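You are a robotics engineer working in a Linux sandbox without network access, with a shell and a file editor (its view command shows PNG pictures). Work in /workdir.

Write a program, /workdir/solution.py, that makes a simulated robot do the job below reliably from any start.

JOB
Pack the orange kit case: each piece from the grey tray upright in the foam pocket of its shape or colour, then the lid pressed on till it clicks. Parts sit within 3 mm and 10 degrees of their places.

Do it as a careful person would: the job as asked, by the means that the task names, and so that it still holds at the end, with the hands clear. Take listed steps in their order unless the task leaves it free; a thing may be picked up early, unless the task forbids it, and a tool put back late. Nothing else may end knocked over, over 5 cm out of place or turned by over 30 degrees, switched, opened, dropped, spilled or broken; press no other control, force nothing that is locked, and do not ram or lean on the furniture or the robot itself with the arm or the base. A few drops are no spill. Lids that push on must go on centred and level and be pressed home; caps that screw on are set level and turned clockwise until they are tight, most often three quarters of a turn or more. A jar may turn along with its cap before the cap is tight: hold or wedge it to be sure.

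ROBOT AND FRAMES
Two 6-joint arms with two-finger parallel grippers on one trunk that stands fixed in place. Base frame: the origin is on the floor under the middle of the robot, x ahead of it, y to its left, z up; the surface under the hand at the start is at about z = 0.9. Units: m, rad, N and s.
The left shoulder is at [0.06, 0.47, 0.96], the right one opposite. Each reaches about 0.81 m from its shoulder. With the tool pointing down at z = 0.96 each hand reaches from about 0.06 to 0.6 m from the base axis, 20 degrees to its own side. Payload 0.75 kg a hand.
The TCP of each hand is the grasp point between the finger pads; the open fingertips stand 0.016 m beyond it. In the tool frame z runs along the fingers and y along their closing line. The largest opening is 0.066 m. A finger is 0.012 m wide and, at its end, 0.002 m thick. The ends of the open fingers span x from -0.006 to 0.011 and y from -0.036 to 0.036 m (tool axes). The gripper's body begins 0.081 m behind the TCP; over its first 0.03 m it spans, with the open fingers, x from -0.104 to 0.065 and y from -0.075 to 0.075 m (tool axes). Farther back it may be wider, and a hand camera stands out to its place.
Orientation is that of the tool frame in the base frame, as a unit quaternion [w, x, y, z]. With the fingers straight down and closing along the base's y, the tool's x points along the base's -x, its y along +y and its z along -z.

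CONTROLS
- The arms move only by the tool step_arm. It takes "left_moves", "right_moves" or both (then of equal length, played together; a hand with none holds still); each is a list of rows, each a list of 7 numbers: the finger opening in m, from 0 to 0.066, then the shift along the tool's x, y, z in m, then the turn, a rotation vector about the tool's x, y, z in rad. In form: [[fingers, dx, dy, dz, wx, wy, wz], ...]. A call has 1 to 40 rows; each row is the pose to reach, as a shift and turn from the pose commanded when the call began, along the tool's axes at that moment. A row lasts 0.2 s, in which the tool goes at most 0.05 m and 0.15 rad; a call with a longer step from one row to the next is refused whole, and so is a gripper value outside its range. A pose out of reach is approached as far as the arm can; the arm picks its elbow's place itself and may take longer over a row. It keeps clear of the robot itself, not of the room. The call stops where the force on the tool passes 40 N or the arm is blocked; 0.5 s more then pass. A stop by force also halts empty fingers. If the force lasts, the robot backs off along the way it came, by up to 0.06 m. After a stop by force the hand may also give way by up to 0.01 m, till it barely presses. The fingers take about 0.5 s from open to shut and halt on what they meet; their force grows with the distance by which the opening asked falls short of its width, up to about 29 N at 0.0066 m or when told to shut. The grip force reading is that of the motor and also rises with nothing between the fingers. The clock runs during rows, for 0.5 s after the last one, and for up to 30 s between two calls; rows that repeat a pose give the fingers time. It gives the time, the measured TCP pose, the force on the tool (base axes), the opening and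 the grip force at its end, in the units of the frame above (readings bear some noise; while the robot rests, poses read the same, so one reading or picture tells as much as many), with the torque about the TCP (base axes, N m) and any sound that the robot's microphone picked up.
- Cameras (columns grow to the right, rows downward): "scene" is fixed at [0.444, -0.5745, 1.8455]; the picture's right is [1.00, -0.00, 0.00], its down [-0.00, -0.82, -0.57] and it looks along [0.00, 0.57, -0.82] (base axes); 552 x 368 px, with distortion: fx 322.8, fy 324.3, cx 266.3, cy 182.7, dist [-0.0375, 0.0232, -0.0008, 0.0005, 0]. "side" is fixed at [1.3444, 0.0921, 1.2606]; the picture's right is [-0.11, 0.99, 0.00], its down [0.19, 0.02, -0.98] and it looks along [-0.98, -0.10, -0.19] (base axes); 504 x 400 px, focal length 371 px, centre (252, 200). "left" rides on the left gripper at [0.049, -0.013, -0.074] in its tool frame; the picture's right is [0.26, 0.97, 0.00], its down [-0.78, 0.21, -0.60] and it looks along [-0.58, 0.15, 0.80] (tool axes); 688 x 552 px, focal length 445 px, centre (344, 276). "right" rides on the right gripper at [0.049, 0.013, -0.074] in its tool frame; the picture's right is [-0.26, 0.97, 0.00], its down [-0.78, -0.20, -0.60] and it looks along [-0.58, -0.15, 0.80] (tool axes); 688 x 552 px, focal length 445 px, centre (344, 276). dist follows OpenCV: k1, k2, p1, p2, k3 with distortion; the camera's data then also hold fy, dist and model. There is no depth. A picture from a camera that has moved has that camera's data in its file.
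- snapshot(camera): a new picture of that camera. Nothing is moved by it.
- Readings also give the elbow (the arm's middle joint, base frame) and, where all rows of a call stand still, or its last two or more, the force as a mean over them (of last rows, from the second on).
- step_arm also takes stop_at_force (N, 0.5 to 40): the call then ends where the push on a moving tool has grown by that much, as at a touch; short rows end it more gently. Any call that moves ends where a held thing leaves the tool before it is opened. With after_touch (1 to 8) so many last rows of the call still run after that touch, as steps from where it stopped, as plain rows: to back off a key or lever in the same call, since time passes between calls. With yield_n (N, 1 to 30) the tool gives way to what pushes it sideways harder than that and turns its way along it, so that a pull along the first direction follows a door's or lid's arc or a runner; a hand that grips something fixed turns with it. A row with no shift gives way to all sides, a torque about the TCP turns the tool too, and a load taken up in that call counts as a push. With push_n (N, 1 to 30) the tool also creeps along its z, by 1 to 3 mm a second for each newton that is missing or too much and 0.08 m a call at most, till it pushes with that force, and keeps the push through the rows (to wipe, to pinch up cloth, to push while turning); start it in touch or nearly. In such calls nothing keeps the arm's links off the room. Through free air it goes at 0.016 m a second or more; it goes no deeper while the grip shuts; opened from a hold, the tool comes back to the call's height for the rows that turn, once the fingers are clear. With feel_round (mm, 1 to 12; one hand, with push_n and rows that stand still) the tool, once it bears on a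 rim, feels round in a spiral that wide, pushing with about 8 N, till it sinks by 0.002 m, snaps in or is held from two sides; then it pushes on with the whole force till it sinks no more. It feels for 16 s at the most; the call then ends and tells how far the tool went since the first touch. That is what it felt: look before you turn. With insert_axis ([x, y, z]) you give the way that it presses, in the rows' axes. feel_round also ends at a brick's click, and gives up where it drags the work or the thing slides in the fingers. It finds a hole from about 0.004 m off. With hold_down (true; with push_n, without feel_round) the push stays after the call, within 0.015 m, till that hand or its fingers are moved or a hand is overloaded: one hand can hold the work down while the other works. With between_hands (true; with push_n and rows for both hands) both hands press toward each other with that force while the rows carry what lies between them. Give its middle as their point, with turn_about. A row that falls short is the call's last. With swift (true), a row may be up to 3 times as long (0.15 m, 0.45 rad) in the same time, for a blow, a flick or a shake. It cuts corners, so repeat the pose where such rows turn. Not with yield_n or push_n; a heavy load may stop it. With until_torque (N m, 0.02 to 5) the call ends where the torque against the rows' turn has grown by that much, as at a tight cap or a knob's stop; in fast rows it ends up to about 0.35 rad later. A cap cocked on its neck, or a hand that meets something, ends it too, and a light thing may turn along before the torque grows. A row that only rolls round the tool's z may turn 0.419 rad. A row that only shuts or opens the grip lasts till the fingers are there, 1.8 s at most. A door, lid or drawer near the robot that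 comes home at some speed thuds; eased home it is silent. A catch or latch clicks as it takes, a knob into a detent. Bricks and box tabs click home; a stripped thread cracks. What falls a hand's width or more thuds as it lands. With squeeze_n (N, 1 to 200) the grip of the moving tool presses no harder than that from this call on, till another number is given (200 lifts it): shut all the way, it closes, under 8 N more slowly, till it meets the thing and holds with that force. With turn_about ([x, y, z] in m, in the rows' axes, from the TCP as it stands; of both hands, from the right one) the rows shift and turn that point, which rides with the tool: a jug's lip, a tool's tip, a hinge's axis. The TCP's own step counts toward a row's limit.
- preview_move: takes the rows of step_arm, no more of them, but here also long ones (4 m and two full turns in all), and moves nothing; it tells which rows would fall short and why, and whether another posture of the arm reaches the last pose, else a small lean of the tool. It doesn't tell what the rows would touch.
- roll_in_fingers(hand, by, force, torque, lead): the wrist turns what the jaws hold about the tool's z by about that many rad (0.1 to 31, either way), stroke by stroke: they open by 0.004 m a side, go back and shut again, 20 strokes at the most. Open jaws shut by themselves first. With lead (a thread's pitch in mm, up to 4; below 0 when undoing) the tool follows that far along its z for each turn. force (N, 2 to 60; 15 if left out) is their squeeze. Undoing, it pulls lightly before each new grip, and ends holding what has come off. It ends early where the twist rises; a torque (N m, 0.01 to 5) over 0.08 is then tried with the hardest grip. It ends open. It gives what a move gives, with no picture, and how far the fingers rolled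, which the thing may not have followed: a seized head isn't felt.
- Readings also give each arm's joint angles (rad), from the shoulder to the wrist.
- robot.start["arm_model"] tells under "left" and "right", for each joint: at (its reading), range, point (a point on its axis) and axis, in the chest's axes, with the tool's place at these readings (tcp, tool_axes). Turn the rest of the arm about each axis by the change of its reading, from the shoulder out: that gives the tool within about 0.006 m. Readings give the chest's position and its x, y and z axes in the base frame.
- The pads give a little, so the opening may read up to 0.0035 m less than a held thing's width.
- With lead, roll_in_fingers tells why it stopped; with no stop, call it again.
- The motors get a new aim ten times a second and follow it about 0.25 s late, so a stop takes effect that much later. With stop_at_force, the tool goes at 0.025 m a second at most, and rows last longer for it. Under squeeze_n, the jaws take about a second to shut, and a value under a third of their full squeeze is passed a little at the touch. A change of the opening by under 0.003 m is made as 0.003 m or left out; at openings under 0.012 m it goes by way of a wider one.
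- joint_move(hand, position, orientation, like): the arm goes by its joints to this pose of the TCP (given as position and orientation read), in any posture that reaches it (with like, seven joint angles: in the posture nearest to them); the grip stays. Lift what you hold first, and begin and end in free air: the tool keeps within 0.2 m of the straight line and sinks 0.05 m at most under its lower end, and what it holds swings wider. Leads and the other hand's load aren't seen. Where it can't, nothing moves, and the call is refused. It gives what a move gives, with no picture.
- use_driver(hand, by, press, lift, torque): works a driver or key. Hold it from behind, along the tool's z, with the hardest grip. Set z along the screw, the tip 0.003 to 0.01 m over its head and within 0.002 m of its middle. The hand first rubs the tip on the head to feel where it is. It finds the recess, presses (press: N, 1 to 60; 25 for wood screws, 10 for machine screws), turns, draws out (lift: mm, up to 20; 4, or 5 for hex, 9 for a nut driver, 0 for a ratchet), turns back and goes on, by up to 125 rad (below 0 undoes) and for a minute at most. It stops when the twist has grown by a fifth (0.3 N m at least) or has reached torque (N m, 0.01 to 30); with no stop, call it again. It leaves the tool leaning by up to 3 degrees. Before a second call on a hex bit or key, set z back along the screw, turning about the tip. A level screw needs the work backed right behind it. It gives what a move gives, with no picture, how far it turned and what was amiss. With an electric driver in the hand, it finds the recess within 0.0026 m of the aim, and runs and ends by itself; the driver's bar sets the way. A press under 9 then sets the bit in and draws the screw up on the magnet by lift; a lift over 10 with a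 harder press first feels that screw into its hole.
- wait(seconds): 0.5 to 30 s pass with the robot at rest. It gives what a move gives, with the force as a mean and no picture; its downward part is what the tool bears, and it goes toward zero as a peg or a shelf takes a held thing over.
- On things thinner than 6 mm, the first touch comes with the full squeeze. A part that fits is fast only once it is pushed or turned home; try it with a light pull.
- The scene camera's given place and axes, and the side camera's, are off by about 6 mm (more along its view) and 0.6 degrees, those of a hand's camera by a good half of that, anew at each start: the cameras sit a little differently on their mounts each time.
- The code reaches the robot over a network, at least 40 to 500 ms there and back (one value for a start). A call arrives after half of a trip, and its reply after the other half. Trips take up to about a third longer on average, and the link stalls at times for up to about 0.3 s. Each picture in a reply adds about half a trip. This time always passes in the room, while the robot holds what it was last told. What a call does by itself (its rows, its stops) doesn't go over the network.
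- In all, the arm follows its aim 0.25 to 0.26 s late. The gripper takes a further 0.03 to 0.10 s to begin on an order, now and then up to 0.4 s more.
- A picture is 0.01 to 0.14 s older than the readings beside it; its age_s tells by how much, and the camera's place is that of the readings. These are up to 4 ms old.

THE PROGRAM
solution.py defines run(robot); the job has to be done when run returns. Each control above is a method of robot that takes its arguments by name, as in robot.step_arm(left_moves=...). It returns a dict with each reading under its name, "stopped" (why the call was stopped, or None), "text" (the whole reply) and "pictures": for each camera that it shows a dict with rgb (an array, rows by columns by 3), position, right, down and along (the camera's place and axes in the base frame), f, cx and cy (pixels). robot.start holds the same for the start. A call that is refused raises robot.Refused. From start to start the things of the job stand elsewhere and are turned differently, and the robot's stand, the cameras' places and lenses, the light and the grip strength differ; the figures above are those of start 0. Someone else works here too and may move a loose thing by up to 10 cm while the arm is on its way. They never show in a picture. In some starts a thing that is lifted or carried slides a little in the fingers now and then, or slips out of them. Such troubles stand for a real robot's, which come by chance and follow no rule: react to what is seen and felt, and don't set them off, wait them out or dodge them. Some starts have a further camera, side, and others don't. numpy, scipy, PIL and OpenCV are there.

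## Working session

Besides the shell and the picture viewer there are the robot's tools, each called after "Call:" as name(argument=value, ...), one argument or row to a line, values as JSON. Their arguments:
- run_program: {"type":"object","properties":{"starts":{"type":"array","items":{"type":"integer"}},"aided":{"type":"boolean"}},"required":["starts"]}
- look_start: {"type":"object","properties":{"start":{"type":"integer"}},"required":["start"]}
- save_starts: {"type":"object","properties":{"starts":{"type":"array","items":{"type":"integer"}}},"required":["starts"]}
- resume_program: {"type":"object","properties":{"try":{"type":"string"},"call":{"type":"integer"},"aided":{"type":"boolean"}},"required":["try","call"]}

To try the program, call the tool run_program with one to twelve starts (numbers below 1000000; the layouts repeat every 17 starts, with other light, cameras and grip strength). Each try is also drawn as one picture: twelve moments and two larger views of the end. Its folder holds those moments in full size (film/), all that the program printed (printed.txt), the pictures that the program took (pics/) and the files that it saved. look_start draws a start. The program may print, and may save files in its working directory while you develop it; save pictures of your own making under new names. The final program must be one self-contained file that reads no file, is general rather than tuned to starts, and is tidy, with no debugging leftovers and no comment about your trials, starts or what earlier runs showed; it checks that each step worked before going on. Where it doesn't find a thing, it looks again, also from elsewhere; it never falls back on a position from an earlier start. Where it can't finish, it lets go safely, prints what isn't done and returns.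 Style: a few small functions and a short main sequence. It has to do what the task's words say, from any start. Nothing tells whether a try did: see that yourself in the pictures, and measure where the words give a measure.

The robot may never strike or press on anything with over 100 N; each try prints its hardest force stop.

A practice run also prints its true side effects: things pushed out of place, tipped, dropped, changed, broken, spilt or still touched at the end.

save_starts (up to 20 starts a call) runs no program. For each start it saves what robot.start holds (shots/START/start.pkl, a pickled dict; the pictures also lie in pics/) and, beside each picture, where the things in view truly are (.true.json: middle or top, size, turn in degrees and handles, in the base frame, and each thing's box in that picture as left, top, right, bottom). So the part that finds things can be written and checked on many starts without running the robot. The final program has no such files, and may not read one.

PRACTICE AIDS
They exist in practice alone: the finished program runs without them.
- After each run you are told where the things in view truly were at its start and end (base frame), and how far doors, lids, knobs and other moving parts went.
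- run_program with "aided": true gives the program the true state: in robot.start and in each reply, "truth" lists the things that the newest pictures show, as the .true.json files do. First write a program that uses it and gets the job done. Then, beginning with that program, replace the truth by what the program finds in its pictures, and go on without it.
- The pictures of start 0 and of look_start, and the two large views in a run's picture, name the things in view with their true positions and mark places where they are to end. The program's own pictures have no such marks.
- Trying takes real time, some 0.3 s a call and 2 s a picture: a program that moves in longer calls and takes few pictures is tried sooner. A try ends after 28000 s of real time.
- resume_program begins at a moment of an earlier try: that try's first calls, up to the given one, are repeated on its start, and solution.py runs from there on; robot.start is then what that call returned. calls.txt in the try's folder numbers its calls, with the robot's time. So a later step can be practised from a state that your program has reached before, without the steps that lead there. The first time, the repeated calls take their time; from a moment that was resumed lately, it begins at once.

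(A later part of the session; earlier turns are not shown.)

```bash
cd /workdir; cat src/bench.py src/things.py
```

```text
from plan import *
# ---------------------------------------------------------------- keeping track of things

GOOD = 0.42
LOOSE = [0.05, 0.05, 0.1, 0.006, 0.006, 0.003]


class Thing:
    """A thing of the kit.

    seat: its place in the case; T: its pose, None while not found; view: the last one that showed it;
    near, area: where to look for it first, and where at all; origin: where it was last picked up.
    """

    def __init__(self, kind, x=0, y=0, z=0):
        self.kind, self.seat = kind, pose(p=np.array([x, y, z]) * MM)
        self.T, self.view, self.origin = None, None, None
        self.near, self.area = np.array([0.45, 0.3, TABLE]), REACH
        self.packed, self.setbacks = False, 0

    @property
    def centre(self):
        return apply(self.T, self.kind.shape.centre)

    @property
    def may_be_reversed(self):
        return self.kind is BATTERY and lean_of(self.T) > 45 * DEG


def tidy_pose(kind, T):
    """A round thing's pose, spun about its axis so that its y is level."""
    if kind.folds < 24:
        return T
    across = unit(np.cross(UP, T[:3, 2])) if lean_of(T) > 1e-3 else np.array([0, 1.0, 0])
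    across = unit(across - T[:3, 2] * (across @ T[:3, 2]))
    return pose(np.c_[np.cross(across, T[:3, 2]), across, T[:3, 2]], T[:3, 3])


class Bench:
    """The robot's arms and what they know of the things on the table."""

    def __init__(self, robot):
        self.robot, self.arms, self.active = robot, [Arm(robot, side) for side in SHOULDERS], None
        self.case, self.lid = Thing(CASE), Thing(LID, z=LID_SEAT)
        self.case.near, self.lid.near = np.array([0.5, -0.05, TABLE]), np.array([0.48, -0.33, TABLE])
        self.pieces = [Thing(*pocket, POCKET_FLOOR) for pocket in POCKETS]
        self.bare = None

    def others(self, *things):
        return [(t.kind.shape, t.T) for t in [self.case, self.lid] + self.pieces if t not in things and t.T is not None]

    def place_case(self, T):
        """Note where the case stands; what is packed goes with it."""
        was, self.case.T = self.case.T, levelled(T, TABLE)
        for piece in self.pieces:
            if piece.packed:
                piece.T = self.case.T @ inv(was) @ piece.T

    def see_case(self, views, load=None):
        """The case's pose as the hands' views show it; None if it is not near where it was."""
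        spread, others = [0.005, 0.005, 0.03, 0.01, 0.01, 0.002], self.others(self.case, load)
        for reach in (12, 60)[:3 - len(views)]:
            match = fit(views, CASE.shape, self.case.T, spread, others, reach)
            last = fit(views[-1:], CASE.shape, match.T, [1e-4] * 6, others)
            print("DBG case", round(match.quality, 2), match.count, round(last.quality, 2), last.count, twist_between(self.case.T, match.T, self.case.T[:3, 3]) / ([DEG] * 3 + [MM] * 3))
            if match.quality > 0.42 and match.count > 70 and (last.quality > 0.3 or last.count < 50):
                self.place_case(match.T)
                return match.T
        return None

    def find_case(self):
        """Search for the case after it has been moved; it is taken to be where it was if it can't be found."""
        was, packed = self.case.T, [(piece, piece.T) for piece in self.pieces if piece.packed]
        for thing in [self.case] + [piece for piece, _ in packed]:
            thing.T = thing.view = None
        self.case.near = was[:3, 3]
        found = self.locate(self.case)
        now, self.case.T = self.case.T, was
        for piece, T in packed:
            piece.T = T
        self.place_case(now if found else was)
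        return found

    def other(self, arm):
        return self.arms[arm is self.arms[0]]

    def use(self, arm):
        """Send the other arm home before this one moves."""
        self.other(arm).park()
        self.active = arm

    def look(self, target, distance, arms=None, about=None, unlike=None, toward=None):
        """A picture of a target from the best viewpoint, unlike an earlier view if one is given; None if none is in reach."""
        best = np.inf, None, None
        for arm in arms or self.arms:
            poses, q = arm.viewpoints(target, distance)
            eyes = (poses @ arm.camera)[:, :3, 3]
            rays = unit(eyes - target)
            cost = 0.15 * norm(q - arm.q, axis=1) + 2 * abs(rays[:, 2] - 0.88) + 0.4 * (arm is not self.active)
            if toward is not None:
                cost += 0.6 * norm(q - toward, axis=1)
            if about and about.may_be_reversed:
                cost -= 5 * abs(rays @ about.T[:3, 2])
            for shape, T in self.others(about) if about in self.pieces else ():
                cost += 0.3 * shape.hides(apply(inv(T), target - 0.01 * UP), apply(inv(T), eyes), 0.004) * (shape.radius < 0.1)
            if arm.thing:
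                marks = apply(self.case.T if self.case.T is not None else pose(p=target), CASE.shape.edges[::8, :3])
                cost += [4 - 4 * arm.view.placed(T @ arm.camera).sees(marks, ()).mean() for T in poses]
            if unlike is not None:
                cost += step(rays @ unit(unlike.T[:3, 3] - target), np.cos(0.6), 1)
            if len(cost) and cost.min() < best[0]:
                best = cost.min(), arm, poses[cost.argmin()]
        if (arm := best[1]) is None:
            return self.look(target, distance + 0.05, arms, about, unlike, toward) if distance < 0.4 else None
        self.use(arm)
        if not arm.thing:
            arm.opening = OPEN
        arm.travel(best[2])
        return arm.snapshot()

    def spot(self, thing, view, best=None):
        """The best match of a thing in a view, upright or lying, or None; one at hand stays unless clearly beaten."""
        others, kind = self.others(thing), thing.kind
        for upright in (True, False) if kind.rests else (True,):
            bar, least = GOOD, 70 if thing in self.pieces else 200
            if best and 1.2 * best.quality > bar:
                bar, least = 1.2 * best.quality, max(least, best.count / 2)
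            for match in spot(view, kind, others, upright, thing.area) if bar < 0.8 else ():
                if match.quality > bar and match.count > least and self.is_likely(thing, view, match):
                    best = match
                    break
        return best

    def is_likely(self, thing, view, match, strict=True):
        """Whether a match is in the thing's area and clear of the other things; the colourless radio is checked further."""
        centre, others = apply(match.T, thing.kind.shape.centre), self.others(thing)
        free = within(thing.area, centre) and clearance(centre[None], others)[0] > 0.002
        return free and (thing.kind is not RADIO or is_radio(view, match, others, strict))

    def discover(self, thing, view):
        if match := self.spot(thing, view):
            thing.T, thing.view = match.T, view
            print("DBG found", thing.kind.name, thing.centre / MM, round(lean_of(thing.T) / DEG), round(match.quality, 2), match.count)

    def search(self, near, things):
        """Look over the table, outward from a place, until these things are found."""
        xs, ys = (np.arange(low + 0.08, high - 0.07, 0.04) for low, high in things[0].area.T)
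        places = np.array([(x, y, TABLE + 0.02) for x in xs for y in ys])
        looks, view = np.zeros(len(places)), None
        for _ in range(30):
            missing = [thing for thing in things if thing.T is None]
            if not missing:
                return True
            target = places[(norm(places - near, axis=1) + 0.2 * looks).argmin()]
            looks += norm(places - target, axis=1) < 0.05
            if (view := self.look(target, 0.32, unlike=view)) is None:
                continue
            looks += np.all([view.is_free(view.pixels(places + [0.025 * x, 0.025 * y, 0.02 * x * y]))
                             for x in (-1, 1) for y in (-1, 1)], axis=0) & (norm(places - target, axis=1) < 0.2)
            for thing in missing:
                self.discover(thing, view)
        return False

    def refine(self, thing, view, match):
        """Take over a match in a new view. True if the thing's last view agrees, which makes its pose exact."""
        shape, others, last = thing.kind.shape, self.others(thing), thing.view
        gap = apply(match.T, shape.centre) - thing.centre
        thing.T, thing.view = match.T, view
        for share in (0, 1)[:1 + (norm(gap) < 0.009)] if last else ():
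            views = [last.placed(shifted(last.T, share * gap)), view]
            if (both := fit(views, shape, match.T, LOOSE, others, 8)).quality > max(0.8 * match.quality, 0.38):
                if lean_of(both.T) < 3 * DEG:
                    both = fit(views, shape, levelled(both.T), [1e-4, 1e-4] + LOOSE[2:], others)
                thing.T = tidy_pose(thing.kind, both.T)
                return True
        return False

    def review(self, view, but):
        """Check the other loose pieces in a view: forget those that are not there any more, note those that turn up."""
        for piece in (p for p in self.pieces if not p.packed and p not in [but] + [arm.thing for arm in self.arms]):
            if piece.T is not None:
                match = fit([view], piece.kind.shape, piece.T, LOOSE, self.others(piece), 16)
                if match.count > 120 and match.quality > GOOD:
                    self.refine(piece, view, match)
                elif match.count > 120 and match.quality < 0.25:
                    print("DBG gone", piece.kind.name, round(match.quality, 2), match.count)
                    piece.near, piece.T, piece.view = piece.centre, None, None
            if piece.T is None:
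                self.discover(piece, view)

    def locate(self, thing):
        """Look at a thing until two views agree on its pose; search for it if it is not where it was."""
        righted = False
        for _ in range(7):
            if thing.T is None and not self.search(thing.near, [thing]):
                return False
            thing.near = thing.centre
            view = self.look(thing.near, 0.14 + thing.kind.shape.radius, about=thing, unlike=thing.view)
            match = view and fit([view], thing.kind.shape, thing.T, LOOSE, self.others(thing), 20)
            if view and (other := self.spot(thing, view, match)) is not match:
                print("DBG other", thing.kind.name, round(match.quality, 2), match.count, round(other.quality, 2), other.count, twist_between(match.T, other.T, thing.centre) / ([DEG] * 3 + [MM] * 3))
                match, righted = other, False
            if not match or match.quality < 0.3 or not self.is_likely(thing, view, match, strict=False):
                print("DBG not there", thing.kind.name)
                thing.T = thing.view = None
                continue
            exact = self.refine(thing, view, match)
            print("DBG locate", thing.kind.name, round(match.quality, 2), match.count, exact, thing.centre / MM, (lean_of(thing.T) / DEG).round(1))
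            self.review(view, thing)
            if thing.may_be_reversed and (T := lettered_end_up(view, thing.T)) is not None:
                thing.T, righted = T, True
            if exact and (righted or not thing.may_be_reversed):
                return True
        return False
from shape import *
# ---------------------------------------------------------------- the kit (sizes in mm)

FOAM_TOP, POCKET_FLOOR, LID_SEAT = 30, 10, 24
STANDING = np.eye(3)
FALLEN = [ry(lean * DEG) for lean in (90, 70, 110, 45, 22, 180)]
ROLLED = [rx(lean * DEG) for lean in (90, 60, 25)]


class Kind:
    """A sort of thing.

    folds: how often it looks alike in a full turn (24 for round things); rests: how it may lie if not upright;
    marks: patches that give it away, as colour, place and size; grips: yaw, width and place.
    """

    def __init__(self, name, solids, folds, rests, marks, grips=(), spacing=1.5):
        self.name, self.shape, self.folds = name, Shape(solids, spacing), folds
        self.rests, self.marks, self.grips = rests, marks, grips

    def resting(self, rest, yaw, floor):
        low = min((s.corners @ rest[2]).min() - s.bevel for s in self.shape.solids)
        return pose(rz(yaw) @ rest, [0, 0, floor - low])


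def transmitter(name, colour):
    solids = [prism("black", 23, 0, 12.6, bevel=1), prism("grey", 24, 11.6, 25, bevel=0.7),
              prism(colour, 20.8, 24, 46.5, bevel=1.5), prism("black", 11.7, 45.5, 52, bevel=1)]
    return Kind(name, solids, 24, FALLEN, [(colour, (0, 0, 36), 22)], [(0, 21, (0, 0, 36))])


def case_solids():
    def patch(colour, size, x, y):
        return prism(colour, size, FOAM_TOP, at=(x, y))

    half = np.array([[56, -14], [56, 14], [26, 14], [26, 21], [-26, 21], [-26, 14]])
    cross = np.insert(np.vstack([half, -half]) + [-48, 38], 2, FOAM_TOP, axis=1)
    return [prism("orange", (236, 150), 0, LID_SEAT, bevel=1), prism("foam", (228, 142), 23, FOAM_TOP, bevel=0.4),
            patch("black", 35.8, -90, -30), patch("black", 35.8, -42, -30), patch("black", (24, 24), 90, -30),
            patch("red", 34.2, 4, -30), patch("foam", 27.7, 4, -30), patch("red", (40.2, 11.2), 4, -58),
            patch("blue", 34.2, 47, -30), patch("foam", 27.7, 47, -30), patch("blue", (40.2, 11.2), 47, -58),
            Solid("black", cross, cross), patch("black", (38, 22), 42, 38), patch("black", 30.8, 90, 38)]


def meter_solids():
    def tube(colour, diameter, x0, x1, bevel):
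        return prism(colour, diameter, x0, x1, at=(-13, 0), bevel=bevel, axes=ry(90 * DEG))

    return [prism("black", (49.5, 39.5), 0, 46, bevel=1.5), prism("white", (38, 18), 46, at=(0, 4)),
            tube("brass", 22, -42.5, 42.5, 0), tube("blue", 26, 42.5, 55, 1), tube("blue", 26, -55, -42.5, 1)]


CASE = Kind("case", case_solids(), 1, [],
            [("red", (4, -50, 30), 27), ("blue", (47, -50, 30), 27), ("foam", (0, 0, 30), 180)], spacing=2.5)
LID = Kind("lid", [prism("orange", (236, 150), 0, 46, bevel=0.5), prism("black", (89.6, 13.6), 60, 72, bevel=2),
                   *(prism("black", (12, 13.8), 46, 61, at=(x, 0), bevel=0.5) for x in (-39, 39))],
           2, [], [("black", (0, 0, 64), 42), ("orange", (0, 0, 40), 200)],
           [(0, 14, (x, 0, 65)) for x in (0, -10, -20)], spacing=3)
METER = Kind("meter", meter_solids(), 2, ROLLED + FALLEN[4:],
             [("blue", (49, 0, 13), 20), ("blue", (-49, 0, 13), 20)], [(0, 40, (0, 0, 35)), (90, 50, (0, 0, 38))])
BATTERY = Kind("battery", [prism("green", (36, 20), 0, 50, bevel=1.5)], 2, ROLLED + FALLEN[:5],
               [("green", (0, 0, 25), 38)], [(0, 20, (0, 0, 37)), (90, 36, (0, 0, 37))])
BOTTLE = Kind("sealant", [prism("yellow", 29, 0, 35.6, bevel=1), prism("white", 29.4, 9, 26.7),
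                          prism("yellow", 28, 35.1, 42, top=16), prism("white", 16, 41, 52, bevel=1)],
              24, FALLEN, [("yellow", (0, 0, 35), 22)], [(0, 29, (0, 0, 29))])
RADIO = Kind("radio", [prism("white", (22, 22), 0, 45, bevel=1.5), prism("black", 8, 44, 53, bevel=1)],
             4, FALLEN, [("black", (0, 0, 49), 9), ("white", (0, 0, 23), 32)], [(0, 22, (0, 0, 35))])
UNION = Kind("union", [prism("brass", 34.2, 0, 14.5, bevel=1), prism("brass", 25.8, 12.5, 16.5, bevel=0.7),
                       prism("brass", 20.6, 14.5, 46, bevel=0.5), prism("black", 15, 46)],
             24, FALLEN, [("brass", (0, 0, 18), 34)], [(0, 21, (0, 0, 35))])
HOT, COLD = transmitter("hot transmitter", "red"), transmitter("cold transmitter", "blue")

POCKETS = [(METER, -48, 38), (BATTERY, 42, 38), (BOTTLE, 90, 38),
           (HOT, 4, -30), (COLD, 47, -30), (RADIO, 90, -30), (UNION, -42, -30), (UNION, -90, -30)]
```

```bash
cd /workdir; cat src/arm.py src/plan.py
```

```text
from find import *
# ---------------------------------------------------------------- the arms

SHOULDERS = {"left": np.array([0.06, 0.47, 0.96]), "right": np.array([0.06, -0.47, 0.96])}
UPPER_ARM, CRANK, FOREARM, HAND = np.hypot(0.06, 0.3), np.arctan2(0.06, 0.3), 0.3, 0.1997
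JOINT_LOW = np.array([-2.2, -1.5, 0.42, -2.2, 0.3, -2.95])
JOINT_HIGH = np.array([2.2, 1.19, 2.8, 2.2, 2.05, 2.95])
STIFFNESS = np.array([240, 240, 240, 55, 55, 55])  # N m per rad
FRICTION = np.array([4, 0, 0, 2, 1.5, 4.5]) * 1e-3  # rad
SAG, DRAG = np.array([[0, 42, 28, 20, 30, 0], [0, 24, 20, 0, 0, 0]]) * 1e-3  # rad per m of lever
OPEN, FINGERTIP = 0.066, np.array([0.003, 0, 0.016])
CLEAR = TABLE + 0.09


def forward(q):
    """The tool's pose from the shoulder at these six joint angles."""
    upper = rz(q[0]) @ ry(q[1])
    fore = upper @ ry(q[2] - np.pi / 2)
    R = fore @ rx(q[3]) @ ry(q[4]) @ rx(q[5]) @ ry(np.pi / 2)
    return pose(R, upper @ [0.06, 0, 0.3] + FOREARM * fore[:, 0] + HAND * R[:, 2])


def inverse(T):
    """The joint angles for one or many poses from the shoulder; the elbow is straight where they are too far."""
    wrist = T[..., :3, 3] - HAND * T[..., :3, 2]
    swing, out = np.arctan2(wrist[..., 1], wrist[..., 0]), norm(wrist[..., :2], axis=-1)
    bend = np.arccos(np.clip(((wrist ** 2).sum(-1) - UPPER_ARM ** 2 - FOREARM ** 2) / (2 * UPPER_ARM * FOREARM), -1, 1))
    lift = np.arctan2(out, wrist[..., 2]) - np.arctan2(FOREARM * np.sin(bend), UPPER_ARM + FOREARM * np.cos(bend))
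    fore = Rotation.from_euler("ZY", np.c_[np.ravel(swing), np.ravel(lift + bend - np.pi / 2)])
    M = fore.inv().as_matrix().reshape(T[..., :3, :3].shape) @ T[..., :3, :3] @ ry(-np.pi / 2)
    return np.stack([swing, lift - CRANK, bend + CRANK, np.arctan2(M[..., 1, 0], -M[..., 2, 0]),
                     np.arccos(np.clip(M[..., 0, 0], -1, 1)), np.arctan2(M[..., 0, 1], M[..., 0, 2])], -1)


def levers(q):
    """How fast the tool sinks with each joint's angle."""
    return np.array([(forward(q) - forward(q + 1e-4 * joint))[2, 3] / 1e-4 for joint in np.eye(6)])


def slack(q):
    return np.minimum(q - JOINT_LOW, JOINT_HIGH - q).min(-1)


def pointing(yaw, tilt, roll=0):
    """The tool's axes with the fingers down, then tilted away toward the yaw (all in degrees)."""
    return rz(yaw * DEG) @ ry(-tilt * DEG) @ np.diag([-1.0, 1, -1]) @ rz(roll * DEG)


def between(A, B, stride, swing):
    """Poses from A to B on a straight line, no farther apart than a stride and a swing."""
    shift, rotation = (B - A)[:3, 3], turn_of(inv(A) @ B)
    count = int(max(norm(shift) / stride, norm(rotation) / swing)) + 1
    return [pose(A[:3, :3] @ turn(rotation * s), A[:3, 3] + shift * s) for s in np.linspace(0, 1, count + 1)]


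def finger_section(opening, side, z):
    """The four corners of a finger (mm) at a place along the tool's z."""
    stations = [-81, -50, -42, -36, -30, 16]
    x0, x1, thick = (np.interp(z, stations, x) for x in
                     ([-19, -15, -13.5, -12.3, -11.1, -1.7], [28, 30, 27, 20, 18.4, 8.3], [36, 30, 30, 21, 18.8, 0.8]))
    y0, y1 = sorted([side * opening / 2 / MM, side * (opening / 2 / MM + thick)])
    return np.array([[x1, y1, z], [x0, y1, z], [x0, y0, z], [x1, y0, z]])


def gripper_points(opening):
    """Points on the gripper's outside, in the tool's frame; the fingertips come first."""
    sections = [finger_section(opening, side, z) for z in (16, 8, 0, -8, -16, -24, -33, -42, -54, -68) for side in (1, -1)]
    fingers = sections + [(corners[:2] + corners[:1:-1]) / 2 for corners in sections[8:]]
    rail = [(x, y, z) for x in (-25, 30) for y in range(-75, 76, 25) for z in (-81, -111)]
    ends = [(x, y, z) for x, z in ((50, -66), (65, -78), (65, -105), (-55, -81), (-80, -83), (-104, -98), (-104, -130))
            for y in (-26, -9, 9, 26)]
    wrist = [(x, y, z) for x in (-35, 35) for y in (-35, 35) for z in (-150, -200)]
    return np.vstack(fingers + [rail, ends, wrist]) * MM


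def finger_shape(opening):
    shape = Shape([Solid("black", finger_section(opening, s, -30), finger_section(opening, s, 16)) for s in (1, -1)], 1)
    shape.edges = shape.edges[shape.edges[:, 2] > -29 * MM]
    return shape


class Arm:
    """One arm. It takes and gives true poses, and makes up for its joints' errors, sag and friction."""

    def __init__(self, robot, side):
        self.robot, self.side, self.shoulder = robot, side, SHOULDERS[side]
        self.errors = np.zeros(15)  # joint offsets, the shoulder's shift, the camera's twist on its mount
        self.trim = np.zeros(6)
        self.opening, self.thing, self.held = OPEN, None, None  # what the hand holds, and its pose in the tool's frame
        self.view, self.clicked = None, False
        self.note(robot.start, lost=True)
        self.mount = inv(shifted(forward(self.q), self.shoulder)) @ View(robot.start["pictures"][side]).T
        self.mount_readings = [np.zeros(6)]
        self.home = shifted(pose(rz(0.5 * np.sign(self.shoulder[1]))) @ pose(pointing(0, 0), [0.22, 0, 0.17]), self.shoulder)

    def note(self, reply, lost=False):
        w, x, y, z = reply[self.side + "_orientation"]
        self.q = inverse(pose(Rotation.from_quat([x, y, z, w]).as_matrix(), reply[self.side + "_position"] - self.shoulder))
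        self.width, self.force = reply[self.side + "_gripper_width"], np.array(reply[self.side + "_ft_force"])
        self.reply = reply
        if self.thing:
            self.thing.T = self.tool @ self.held
        self.clicked |= bool(re.search("heard:.*(snap|click)", reply["text"]))
        if lost or reply.get("stopped"):
            self.aim, self.lost = self.aim_for(self.q), True

    def aim_for(self, q, way=0, force=0):
        """The pose to command so that the joints, turning that way, end at q and the tool bears down with a force."""
        lever = levers(q)
        return forward(q + self.trim + lever * (force / STIFFNESS - SAG) + way * (FRICTION + DRAG * abs(lever)))

    def tool_at(self, q):
        return shifted(forward(q + self.errors[:6]), self.shoulder + self.errors[6:9])

    def joints_for(self, T):
        return inverse(shifted(T, -self.shoulder - self.errors[6:9])) - self.errors[:6]

    @property
    def tool(self):
        return self.tool_at(self.q)

    @property
    def camera(self):
        """The camera's true pose in the tool's frame."""
        return twisted(self.mount, self.errors[9:], FINGERTIP)

    def snapshot(self):
        self.view = view = View(self.robot.snapshot(camera=self.side)["pictures"][self.side])
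        read = shifted(view.T, -self.shoulder)
        self.mount_readings.append(twist_between(self.mount, inv(forward(self.q)) @ read, FINGERTIP))
        mount = twisted(self.mount, np.median(self.mount_readings, axis=0), FINGERTIP)
        self.q = view.q = inverse(read @ inv(mount))
        view.T = self.camera
        for side in (1, -1):
            for ends in ((16, -36), (-38, -68)):
                view.cover(np.vstack([finger_section(self.width, side, z) for z in ends]) * MM, 9)
        view.T = self.tool @ self.camera
        return view

    def play(self, aims, **options):
        """Command these poses one after the other; False if the robot stopped short."""
        aims = [T for A, B in zip([self.aim] + aims, aims) for T in between(A, B, 0.045, 0.14)[1:]]
        while aims:
            steps = [inv(self.aim) @ T for T in aims[:40]]
            count = next((k for k, D in enumerate(steps) if norm(turn_of(D)) > 2.8), len(steps))
            rows = [[float(x) for x in (self.opening, *D[:3, 3], *turn_of(D))] for D in steps[:count]]
            self.aim, aims = aims[count - 1], aims[count:]
            self.note(self.robot.step_arm(**{self.side + "_moves": rows}, **options))
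            if self.reply["stopped"]:
                return False
        return True

    def drive(self, legs, free=True, **options):
        """Follow legs of joint angles, leading each moving joint by its friction; learn from the miss in free air."""
        aims = []
        for leg in legs:
            for k, q in enumerate(leg):
                change = leg[min(k + 3, len(leg) - 1)] - leg[max(k - 3, 0)]
                aims.append(self.aim_for(q, np.sign(change) * (abs(change) > 0.0012)))
            aims.append(aims[-1])
        if (done := self.play(aims, **options)) and free and self.miss(self.tool_at(legs[-1][-1])) < 12 * MM:
            self.trim = np.clip(self.trim + 0.5 * (legs[-1][-1] - self.q), -0.03, 0.03)
        return done

    def leg(self, A, B, stride=0.03):
        return self.joints_for(np.array(between(A, B, stride, 0.1)))

    def move(self, T, stride=0.02, **options):
        """Go to a pose on a straight line."""
        return self.drive([self.leg(self.tool, T, stride)], **options)

    def miss(self, T, point=FINGERTIP):
        """How far the arm is from a pose, at one or more points of the tool; a degree counts as half a millimetre."""
        return max(norm(apply(self.tool, point) - apply(T, point), axis=-1).max(), norm(turn_of(inv(T) @ self.tool)) / DEG * 0.5 * MM)

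    def settle(self, T, within, point=FINGERTIP, tries=5):
        for _ in range(tries):
            if self.miss(T, point) < within or not self.move(T) or self.miss(T) > 12 * MM:
                break
        return self.miss(T, point) < 2 * within

    def lowest(self, T):
        load = [apply(self.held, self.thing.kind.shape.corners)] if self.thing else []
        return (np.vstack([gripper_points(self.opening)] + load) @ T[..., 2, :3].T).min(0) + T[..., 2, 3]

    def raised(self, T):
        """The pose lifted clear of all things, and drawn in as far as that needs."""
        T = shifted(T, UP * max(CLEAR - self.lowest(T), 0))
        while self.joints_for(T)[2] < JOINT_LOW[2]:
            T = shifted(T, 0.004 * unit((self.shoulder - T[:3, 3]) * [1, 1, 0]))
        return T

    def find_aim(self):
        """Make the commanded pose a known one again, after a stop or a call that chose its own way."""
        x, y, z, w = Rotation.from_matrix(self.aim[:3, :3]).as_quat().tolist()
        like = np.insert(inverse(self.aim) * ([-1, 1, 1, -1, 1, -1] if self.side == "left" else 1), 2, 0)
        with suppress(self.robot.Refused):
            self.note(self.robot.joint_move(hand=self.side, position=(self.aim[:3, 3] + self.shoulder).tolist(),
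                                            orientation=[w, x, y, z], like=like.tolist()))
            self.lost = False

    def travel(self, T):
        """Go to a pose by way of free air: up, over and down."""
        if self.lost:
            self.move(self.raised(shifted(self.tool, 0.01 * UP)), free=False)
            self.find_aim()
        start, end = self.raised(self.tool), self.raised(T)
        a, b = self.joints_for(start), self.joints_for(end)
        count = int(max(norm(turn_of(inv(start) @ end)) / 0.12, abs(b - a)[:3].max() / 0.06, norm(b - a) / 0.16)) + 2
        over = self.joints_for(np.array([self.raised(self.tool_at(q)) for q in np.linspace(a, b, count)]))
        up, down = self.leg(self.tool, start, 0.025), self.leg(end, T, 0.025)
        return self.drive([leg for leg in (up, over, down) if leg is over or norm(leg[-1] - leg[0]) > 0.004])

    def park(self):
        for _ in range(3):
            if self.miss(self.raised(self.home)) > 0.03:
                self.travel(self.raised(self.home))

    def grip(self, opening):
        self.opening, self.thing = min(opening, OPEN), None
        self.play([self.aim])

    def hold(self, thing, held):
        self.thing, self.held, thing.T = thing, held, self.tool @ held

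    def viewpoints(self, target, distance, floor=CLEAR):
        """Tool poses in reach, with their joint angles, at which the camera has the target between the fingers."""
        bearing = np.arctan2(*(target - self.shoulder)[1::-1]) / DEG
        place = apply(self.camera, distance * unit(np.array([0, -0.26, 1])))
        poses = np.array([pose(R, target - R @ place) for R in (
            pointing(bearing + yaw, tilt, roll) for yaw in (-60, -30, 0, 30, 60) for tilt in (-25, -10, 5, 20, 35, 50)
            for roll in (-150, -100, -60, -25, 0, 25, 60, 100, 150))])
        q, steepness = self.joints_for(poses), unit(poses[:, :3, :3] @ (self.camera[:3, 3] - place))[:, 2]
        good = (slack(q) > 0.04) & (self.lowest(poses) > floor) & (steepness > 0.55)
        return poses[good], q[good]
from calib import *
# ---------------------------------------------------------------- planning

Grasp = namedtuple("Grasp", "T width cost")
Hop = namedtuple("Hop", "arm pick place width last cost")
PLAY = 0.007


def grasps(kind):
    """The ways to hold a kind of thing: the tool's pose in its frame, the width between the pads, a cost."""
    found = []
    for yaw, width, place in kind.grips:
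        for slant in range(-135, 136, 5) if kind is not LID else range(-20, 70, 5):
            for depth in (0.004, 0.011):
                R = pointing(yaw, slant)
                cost = 0.2 * (slant < 0) + 1.0 * (depth > 0.005) + abs(place[0]) / 15
                found.append(Grasp(pose(R, np.array(place) * MM - R @ [FINGERTIP[0], 0, depth]), width * MM, cost))
    return found


def clearance(points, obstacles):
    """The distance from each point to the nearest obstacle, up to 2 cm."""
    gap = np.full(points.shape[:-1], 0.02)
    for shape, T in obstacles:
        near = norm(points - apply(T, shape.centre), axis=-1) < shape.radius + 0.02
        gap[near] = np.minimum(gap[near], shape.distance(apply(inv(T), points[near])))
    return gap


def room_for(tools, opening, kind, T, obstacles, area):
    """The room to spare round the gripper at each tool pose; toward the area's borders, unknown things may stand."""
    local = gripper_points(opening)
    points = np.einsum("nij,kj->nki", tools[:, :3, :3], local) + tools[:, None, :3, 3]
    tips = local[:, 2] > 0
    floor = np.where(tips, apply(T, kind.shape.corners)[:, 2].min(), TABLE + 0.01)
    known = np.minimum(area[0] + [-0.2, 0.05], T[:2, 3] - 0.05), np.maximum(area[1] - [0.1, 0.07], T[:2, 3] + 0.05)
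    gap = np.minimum(points[..., 2] - np.where(within(known, points), floor, TABLE + 0.07), clearance(points, obstacles))
    gap = np.minimum(gap, clearance(points, [(kind.shape, T)]) + np.where(local[:, 2] > -0.025, 0.005, 0.002))
    return (gap - np.where(tips, 0.002, 0.006)).min(1)


def reach_costs(arm, kind, choices, T, lift, obstacles, area, leeway):
    """For each choice of grasp of a thing at pose T: what it costs this arm at best, and the tool's pose then."""
    turns = np.array([pose(rz(2 * np.pi * k / kind.folds)) for k in range(kind.folds)])
    tools = (T @ turns)[:, None] @ np.array([g.T for g in choices])
    q = arm.joints_for(tools)
    spare = np.minimum(slack(q), slack(arm.joints_for(shifted(tools, lift * UP))))
    cost = 0.06 / (abs(spare) + 0.04) + 0.15 * q[..., 3] ** 2 + 0.05 * q[..., 5] ** 2 + (tools[..., 2, 1] / 0.2) ** 2
    tilt = np.arccos(np.clip(-tools[..., 2, 2], -1, 1)) / (45 * DEG)
    cost += 0.5 * tilt ** 2 + 0.6 * tilt ** 4
    cost[(spare < 0) | (tools[..., 2, 2] > -0.3) | (abs(tools[..., 2, 1]) > 0.3)] = np.inf
    for width in {g.width for g in choices}:
        test = np.isfinite(cost) & [g.width == width for g in choices]
        room = room_for(tools[test], min(width + 2 * PLAY, OPEN), kind, T, obstacles, area) + leeway
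        cost[test] += np.where(room > 0, 0.008 / (abs(room) + 0.002), np.inf)
    best = cost.argmin(0), np.arange(len(choices))
    return cost[best] + [g.cost / 2 for g in choices], tools[best]


def plan(arms, kind, start, goals, stops, obstacles, area, leeway=0):
    """The first hop of the cheapest way from start to a goal, setting the thing down at stops where that helps."""
    states, choices = [start] + goals + stops, grasps(kind)
    lifts = [0.04] + [0.055 if kind is not LID else 0.04] * len(goals) + [0.03] * len(stops)
    costs, tools = zip(*(reach_costs(arm, kind, choices, T, lift, obstacles, area, leeway)
                         for T, lift in zip(states, lifts) for arm in arms))
    costs = np.reshape(costs, (len(states), -1))
    hops = (costs[:, None] + costs).min(2) + 3
    np.fill_diagonal(hops, np.inf)
    to_go = np.array([np.inf] + [0] * len(goals) + [np.inf] * len(stops))
    for _ in range(2):
        to_go = np.minimum(to_go, (hops + to_go).min(1))
    to = (hops[0] + to_go).argmin()
    if np.isinf(total := hops[0, to] + to_go[to]):
        return None
    arm, grasp = divmod((costs[0] + costs[to]).argmin(), len(choices))
    pick, place = tools[arm][grasp], tools[to * len(arms) + arm][grasp]
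    return Hop(arms[arm], pick, place @ inv(pick) @ start, choices[grasp].width, to <= len(goals), total)
```

```bash
cd /workdir; cat src/see.py src/find.py; cat dev/lg.sh dev/pp.py dev/u36.py; ls runs | tail -30
```

```text
from things import *
# ---------------------------------------------------------------- seeing

Match = namedtuple("Match", "T quality count information")


def step(x, low, high):
    return np.clip((x - low) / (high - low), 0, 1)


def colour_maps(rgb):
    """How well each pixel agrees with each of COLOURS, from 0 to 1; last, with brass and the glints on it."""
    hue, saturation, value = cv2.split(cv2.cvtColor(rgb, cv2.COLOR_RGB2HSV))
    saturation *= value / (value + 12)
    vivid, tinted, pale = step(saturation, 0.3, 0.48), step(saturation, 0.19, 0.34), step(saturation, 0.36, 0.2)

    def near(centre, width):
        return step(abs((hue - centre + 180) % 360 - 180), width + 7, width)

    brass, dull = near(31, 11) * tinted, step(saturation, 0.5, 0.3)
    glints = 0.8 * step(value, 205, 240) * cv2.dilate(brass, np.ones((21, 21)))
    black = np.maximum(dull * step(value, 110, 50), step(value, 65, 40))
    return [near(0, 9) * vivid, near(218, 16) * vivid, near(138, 18) * step(saturation, 0.1, 0.22),
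            near(50, 7) * vivid, brass, near(19, 8) * vivid, black, dull * step(value, 130, 85),
            pale * step(value, 70, 120), pale * step(value, 30, 60), np.maximum(brass, glints)]


def balanced(rgb):
    """The picture with the cast of its bright, pale parts taken out."""
    some = rgb[::4, ::4].reshape(-1, 3)
    high, low = some.max(1), some.min(1)
    pale = some[(high < 252) & (low > 110) & (high - low < 0.2 * high)]
    if len(pale) < 200:
        return rgb
    white = np.median(pale[pale.sum(1) >= np.percentile(pale.sum(1), 60)], axis=0)
    return rgb * (white.mean() / white)


def sample(image, at):
    flat = at.astype(np.float32).reshape(-1, at.shape[-2], 2)
    values = cv2.remap(image, flat, None, cv2.INTER_LINEAR, borderMode=cv2.BORDER_REPLICATE)
    return values.reshape(at.shape[:-1] + image.shape[2:])


class View:
    """One picture, with the camera's pose T and a mask of the pixels that the fingers leave free."""

    def __init__(self, picture):
        self.f, self.centre = picture["f"], np.array([picture["cx"], picture["cy"]]) - 0.5
        axes = np.c_[picture["right"], picture["down"], picture["along"]]
        self.T = pose(Rotation.from_matrix(axes).as_matrix(), picture["position"])
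        self.picture, rgb = picture, picture["rgb"]
        if "dist" in picture:
            K = np.array([[self.f, 0, self.centre[0]], [0, self.f, self.centre[1]], [0, 0, 1]])
            lens = K.copy()
            lens[1, 1] = picture.get("fy", self.f)
            rgb = cv2.undistort(rgb, lens, np.asarray(picture["dist"], float), None, K)
        rgb = balanced(rgb.astype(np.float32))
        self.blurred = {s: cv2.GaussianBlur(rgb, (0, 0), 0.7 * s) for s in (1, 2, 4)}
        self.colours = (255 * np.array(colour_maps(self.blurred[1]))).astype(np.uint8)
        self.free = np.zeros(rgb.shape[:2], np.uint8)
        self.free[3:-3, 3:-3] = 1

    def placed(self, T):
        """The same picture, taken as seen from the camera pose T."""
        view = copy.copy(self)
        view.T = T
        return view

    def pixels(self, points):
        local = apply(inv(self.T), points)
        return local[..., :2] / np.maximum(local[..., 2:], 0.004) * self.f + self.centre

    def point_at(self, pixel, height):
        ray = self.T[:3, :3] @ np.append((pixel - self.centre) / self.f, 1)
        return self.T[:3, 3] + ray * (height - self.T[2, 3]) / min(ray[2], -0.01)

    def is_free(self, pixels):
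        inside = np.clip(pixels + 0.5, 0, np.array(self.free.shape[::-1]) - 1).astype(int)
        return self.free[inside[..., 1], inside[..., 0]] > 0

    def cover(self, corners, margin):
        hull = cv2.convexHull(self.pixels(corners).astype(np.int32))
        cv2.fillConvexPoly(self.free, hull, 0)
        cv2.polylines(self.free, [hull], True, 0, 2 * margin)

    def sees(self, points, others):
        """Which points are in the picture and hidden neither by the fingers nor by other shapes at their poses."""
        seen = self.is_free(self.pixels(points))
        for other, at in others:
            back, grow = inv(at), 2 * MM if other.radius < 0.1 else -0.8 * MM
            seen[seen] = ~other.hides(apply(back, self.T[:3, 3]), apply(back, points[seen]), grow)
        return seen

    def contour(self, shape, T, others=()):
        """The visible edge points of a shape at pose T: places, pixels, pixel normals, colours, creases."""
        points, out, colour, crease = shape.contour(apply(inv(T), self.T[:3, 3]))
        points, normals = apply(T, points), unit((out @ T[:3, :3].T @ self.T[:3, :3])[:, :2])
        seen = self.sees(points, others)
        return points[seen], self.pixels(points[seen]), normals[seen], colour[seen], crease[seen]

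    def edge_strength(self, at, normals, colour, crease, scale):
        """The contrast across edges at these pixels, and how well the colours beside them agree."""
        image, across = self.blurred[scale], normals[:, None] * scale
        change = sample(image, at + 0.7 * across) - sample(image, at - 0.7 * across)
        dark = ((colour == COLOURS.index("black")) | (colour == COLOURS.index("foam"))) & ~crease
        contrast = np.where(dark[:, None], np.maximum(change.sum(-1), 0) / 3 ** 0.5, norm(change, axis=-1))
        layers = self.colours.reshape(-1, self.free.shape[1])
        at, across = np.clip(at, 0, np.array(self.free.shape[::-1]) - 1), normals[:, None] * (1.5 + scale)
        shiny = np.where(colour == COLOURS.index("brass"), len(COLOURS), colour)
        inside, outside = (sample(layers, at + side * across + layer[:, None, None] * [0, len(self.free)]) / 255
                           for side, layer in ((-1, shiny), (1, colour)))
        vivid = (colour < COLOURS.index("black")) & ~crease
        return contrast, inside * (1 - 0.8 * outside * vivid[:, None])


def edge_score(contrast, agreement):
    return contrast / (contrast + 10) * (0.15 + 0.85 * agreement)


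def best_shift(view, contour, reach, scale):
    """The shift in the picture, within reach, at which a contour matches best, and its score."""
    _, pixels, normals, colour, crease = (x[::len(contour[0]) // 100 + 1] for x in contour)
    line = np.arange(-(reach // scale), reach // scale + 1) * scale
    shifts = np.stack(np.meshgrid(line, line), -1).reshape(-1, 2)
    at = pixels[:, None] + shifts
    scores = edge_score(*view.edge_strength(at, normals, colour, crease, scale))
    score = np.where(view.is_free(at), scores, 0.2).mean(0) * (1 - 0.1 * (shifts ** 2).sum(1) / reach ** 2)
    return shifts[score.argmax()], score.max()


def nearest_edges(view, contour, reach, scale):
    """For each contour point: how far along its normal the edge lies, and how sure that is."""
    _, pixels, normals, colour, crease = contour
    line = np.arange(-reach, reach + 0.1, scale / 2)
    at = pixels[:, None] + normals[:, None] * line[:, None]
    contrast, agreement = view.edge_strength(at, normals, colour, crease, scale)
    left, middle, right = contrast[:, :-2], contrast[:, 1:-1], contrast[:, 2:]
    score = edge_score(middle, agreement[:, 1:-1]) * (middle >= left) * (middle > right) * view.is_free(at[:, 1:-1])
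    best = np.arange(len(at)), (score * (1 - 0.5 * (line[1:-1] / reach) ** 2)).argmax(1)
    vertex = (right - left)[best] / np.maximum((2 * middle - left - right)[best], 1e-6) / 2
    return line[1:-1][best[1]] + np.clip(vertex, -0.5, 0.5) * scale / 2, score[best]


def edge_rows(view, contour, pivot, reach, scale):
    """For each contour point: how it moves with a twist, how far it is off, how sure that is, its weight."""
    points, _, normals, _, crease = contour
    if reach > 12:
        offset, sure = normals @ best_shift(view, contour, reach, scale)[0], np.full(len(points), 0.5)
    else:
        offset, sure = nearest_edges(view, contour, reach, scale)
    local = apply(inv(view.T), points)
    slope = np.c_[normals, -(normals * local[:, :2]).sum(1) / local[:, 2]] * view.f / local[:, 2:] @ view.T[:3, :3].T
    return np.c_[np.cross(points - pivot, slope), slope, offset, sure, np.where(crease, 0.3, 1)]


def fit(views, shape, start, spread, others=(), reach=0, pivot=None):
    """Move a shape from a start pose until its edges lie on those in the views.

    spread: how far off the start may be, as a twist about the pivot; reach: the same in pixels.
    """
    pivot = apply(start, shape.centre) if pivot is None else pivot
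    twist, T, prior = np.zeros(6), start, np.diag(np.asarray(spread, float) ** -2.0)
    coarse = [(reach, 2 if reach < 30 else 4)] * (reach > 12) + [(12, 2)] * (reach > 6)
    for width, scale in coarse + [(6, 2), (5, 1), (3.5, 1), (2.5, 1), (2.5, 1)]:
        contours = [(view, view.contour(shape, T, others)) for view in views]
        rows = [edge_rows(view, c, pivot + twist[3:], width, scale) for view, c in contours if len(c[0]) >= 12]
        if not rows:
            return Match(start, 0.0, 0, prior)
        rows = np.vstack(rows)
        J, (offset, sure, worth) = rows[:, :6], rows[:, 6:].T
        change, tolerance = np.zeros(6), 0.35 * width
        for _ in range(4):
            weight = sure * worth / (tolerance ** 2 + (offset - J @ change) ** 2)
            information = J.T * weight @ J + prior
            change = np.linalg.solve(information, J.T * weight @ offset - prior @ twist)
        twist += change
        T = twisted(start, twist, pivot)
    support = sure / (1 + ((offset - J @ change) / 1.5) ** 4)
    return Match(T, np.average(support, weights=worth), len(J), information)
from see import *
# ---------------------------------------------------------------- spotting

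REACH = np.array([[0.15, -0.68], [0.82, 0.68]])


def within(area, points):
    """Which points lie over an area, given by its lowest and its highest x and y."""
    return ((area[0] < points[..., :2]) & (points[..., :2] < area[1])).all(-1)


def blobs(view, colour, size, height, area):
    """Middles of the patches of a colour that are about that large at that height; of larger ones, also their halves'."""
    mask = cv2.morphologyEx((view.colours[COLOURS.index(colour)] > 127) * view.free, cv2.MORPH_OPEN, np.ones((2, 2)))
    _, labels, stats, middles = cv2.connectedComponentsWithStats(mask)
    for label, (count, middle) in enumerate(zip(stats[1:, cv2.CC_STAT_AREA], middles[1:]), 1):
        if count > 5 and within(area, point := view.point_at(middle, height)):
            ratio = count ** 0.5 * norm(point - view.T[:3, 3]) / (size * view.f)
            if 0.45 < ratio < 1.6:
                yield middle
            if 1.1 < ratio < 2 and size < 0.1:
                spreads, axes = np.linalg.eigh(np.cov(np.nonzero(labels == label)[::-1]))
                yield from (middle + side * spreads[1] ** 0.5 * axes[:, 1] for side in (-1, 1))


def guesses(view, kind, rest, pixel, place, floor):
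    """Poses of a kind in one way of resting, turned all round, that have a place of it at this pixel."""
    round_and_upright = kind.folds == 24 and rest is STANDING
    span = 360 // kind.folds if rest is STANDING and kind is not METER else 360
    for yaw in [0] if round_and_upright else range(0, span, 10 if kind.shape.radius > 0.1 else 20):
        T = kind.resting(rest, yaw * DEG, floor)
        point = apply(T, place)
        yield shifted(T, view.point_at(pixel, point[2]) - point)


def spot(view, kind, others=(), upright=True, area=REACH):
    """The matches of a kind of thing in a view, the best first: upright on the bench, or else lying anyhow."""
    shape, matches = kind.shape, []
    rests, floor = ([STANDING], TABLE + 0.003 * (shape.radius < 0.1)) if upright else (kind.rests + [STANDING], TABLE + 0.01)
    spread = [0.02, 0.02, 0.2, 0.01, 0.01, 0.002] if upright else [0.25, 0.25, 0.25, 0.015, 0.015, 0.015]
    for colour, place, size in kind.marks:
        for pixel in blobs(view, colour, size * MM, floor + 0.03, area):
            ranked = []
            for T in (T for rest in rests for T in guesses(view, kind, rest, pixel, np.array(place) * MM, floor)):
                contour, away = view.contour(shape, T, others), norm(T[:3, 3] - view.T[:3, 3])
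                if len(contour[0]) > 40:
                    reach = int(np.clip(0.3 * shape.radius * view.f / away, 6, 48))
                    shift, score = best_shift(view, contour, reach, 2 if reach < 18 else 4)
                    centre = apply(T, shape.centre)
                    ranked.append((score, shifted(T, view.point_at(view.pixels(centre) + shift, centre[2]) - centre)))
            for score, T in sorted(ranked, key=lambda r: -r[0])[:3 if upright else 8]:
                if score > 0.2:
                    matches.append(fit([view], shape, T, spread, others, 8))
    return sorted(matches, key=lambda m: -m.quality)


def is_radio(view, match, others, strict):
    """Whether a match has the radio's plain white body; if strict, it must also be a clear one, with the black knob."""
    body, knob = (Shape([solid]) for solid in RADIO.shape.solids)
    core = apply(match.T, np.mgrid[-8:9:4, -8:9:4, 3:43:3].reshape(3, -1).T * MM)
    if (seen := view.sees(core, others + [(knob, match.T)])).sum() < 30:
        return False
    rgb = sample(view.blurred[1], view.pixels(core[seen])[None])[0] + 1
    dull, usual = np.percentile(rgb.min(1), [15, 50])
    plain = dull > 0.68 * usual and np.median(rgb.min(1) / rgb.max(1)) > (0.9 if strict else 0.8)
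    if not (plain and strict):
        return plain
    topped = fit([view], knob, match.T, [1e-4] * 3 + [1e-3] * 3, [(body, match.T)])
    return match.count > 120 and min(match.quality, topped.quality) > 0.55


def lettered_end_up(view, T):
    """A fallen battery's pose with its lettered end as its top; None if the view shows neither end."""
    face = np.array([[(x, y, 50) for x in range(-13, 14)] for y in range(-5, 6)]) * MM
    poses = [T, T @ pose(rx(np.pi), 50 * MM * UP)]
    for facing, other in (poses, poses[::-1]):
        pixels = view.pixels(apply(facing, face))
        if apply(inv(facing), view.T[:3, 3])[2] - 50 * MM > 0.3 * norm(view.T[:3, 3] - T[:3, 3]) and view.is_free(pixels).all():
            dull, bright = np.percentile(sample(view.blurred[1], pixels)[..., 0], [20, 90])
            print("DBG letters", dull, bright)
            return facing if bright - dull > 18 + 0.2 * dull else other
    return None


def bare_table(view, case):
    """Points of bare table on the robot's side of the case, each with the radius that is bare round it."""
    cell = 0.004
    x, y = np.meshgrid(np.arange(-0.26, 0, cell), np.arange(-0.26, 0.26, cell), indexing="ij")
    points = np.stack([x + case[0, 3], y + case[1, 3], np.full(x.shape, TABLE)], -1)
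    pixels = view.pixels(points)
    light = np.log(sample(view.blurred[1], pixels).min(-1) + 10)
    smooth = np.hypot(*np.gradient(light)) < 0.1
    bare = smooth & view.is_free(pixels) & (light > np.percentile(light, 85) - 0.6)
    _, patches = cv2.connectedComponents(np.pad(bare, 1).astype(np.uint8), connectivity=4)
    beside = patches[1:-1, 1:-1][(abs(x + 0.11) < 0.02) & (abs(y) < 0.1)]
    radius = cv2.distanceTransform(np.isin(patches, beside[beside > 0]).astype(np.uint8), cv2.DIST_L2, 5)
    return points[(radius := radius[1:-1, 1:-1]) > 0], radius[radius > 0] * cell
#!/bin/bash
# lg.sh run [from] [to] [pattern to drop]
sed 's/ DBG//; s/000000000000[0-9]*//; s/  */ /g; s/\[ /[/g' /workdir/runs/$1/log.txt | awk -v a=${2:-0} -v b=${3:-99999} '$1>=a && $1<=b' | grep -v -E "^[0-9]+ (${4:-case|foot|held|approach|pick miss|grip|watch}) " | grep -v -E "^[0-9]+ radio " | cut -c1-170
from harness import *
from task import *
import re
class R: pass
def picfile(run,call):
    snaps=[int(l.split()[0]) for l in open(f'/workdir/runs/{run}/calls.txt') if 'snapshot' in l]
    fs=sorted([f for f in glob.glob(f'/workdir/runs/{run}/pics/*.png') if '/000_' not in f],key=lambda f:int(f.split('/')[-1].split('_')[0]))
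    return fs[max(k for k,c in enumerate(snaps) if c<=call)]
def bench_of(run):
    s=int(run.split('start')[1]); r=R(); r.start=pickle.load(open(f'/workdir/shots/{s%17}/start.pkl','rb')); b=Bench(r)
    for l in open(f'/workdir/runs/{run}/log.txt'):
        if 'calibrate' in l:
            v=[np.array(x.split(),float) for x in re.findall(r'\[(.*?)\]',l)]; a=b.arms['right' in l]
            a.errors=np.r_[v[0]*DEG,v[1]*MM,v[2]*DEG,v[3]*MM]; b.case.T=pose(rz(-90*DEG),[*v[5]*MM,.9])
    return b
def view_at(b,run,call,width=.066):
    f=picfile(run,call); d=json.load(open(f[:-4]+'.json')); d['rgb']=cv2.imread(f)[...,::-1].copy(); a=b.arms['right' in f]
    class Q:
        def snapshot(s,camera): return dict(pictures={camera:d})
    a.robot=Q(); a.width=width; a.q=inverse(shifted(View(d).T,-a.shoulder)@inv(a.mount)); a.mount_readings=[np.zeros(6)]; return a.snapshot()
def crop(v,items,centre,scale=3,size=200):
    im=cv2.copyMakeBorder(draw(v,items,scale),size,size,size,size,cv2.BORDER_CONSTANT); c=np.clip((v.pixels(centre)*scale).astype(int),0,[688*scale,552*scale]); return im[c[1]:c[1]+2*size,c[0]:c[0]+2*size]
if __name__=='__main__':
    run=sys.argv[1]; calls=[int(c) for c in sys.argv[2:]]
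    mont([cv2.imread(picfile(run,c)) for c in calls],'/workdir/v/a.png',min(len(calls),3 if len(calls)<7 else 4),.8 if len(calls)<7 else .6)
from pp import *
np.set_printoptions(precision=1,suppress=True,linewidth=160)
run='035_start45'; b=bench_of(run); b.case.T=pose(rz(-89.3*DEG),[.5372,.022,.9])
ims=[]
for c in (467,503,505,513,582,584,593,595):
    v=view_at(b,run,c)
    ms=[fit([v],LID.shape,b.case.T@pose(ry(p*DEG)@rx(r*DEG),[0,0,z*MM]),[.08]*3+[.01]*3,reach=24) for p in (-8,0,8) for r in (-5,0,5) for z in (25,35,45)]
    m=max(ms,key=lambda m:m.quality); m=fit([v],LID.shape,m.T,[.08]*3+[.01]*3,reach=6)
    k=fit([v],CASE.shape,b.case.T,[0.005, 0.005, 0.03, 0.01, 0.01, 0.002],[(LID.shape,m.T)],12)
    L=inv(k.T)@m.T
    print(c,round(m.quality,2),round(k.quality,2),L[:3,3]/MM,apply(L,RIM)[:,2]/MM,round(yaw_of(L)/DEG,1),(k.T-b.case.T)[:3,3]/MM)
    ims.append(draw(v,[(LID.shape,m.T)],1)[:400,:560])
mont(ims,'/workdir/v/a.png',3,1)
032_start6
032_start7
032_start8
032_start9
033_start13
033_start14
033_start22
033_start23
033_start25
033_start26
033_start27
033_start28
033_start3
033_start32
033_start33
033_start4
034_start3
034_start4
035_start30
035_start31
035_start34
035_start35
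035_start39
035_start40
035_start42
035_start43
035_start44
035_start45
035_start49
035_start50
```

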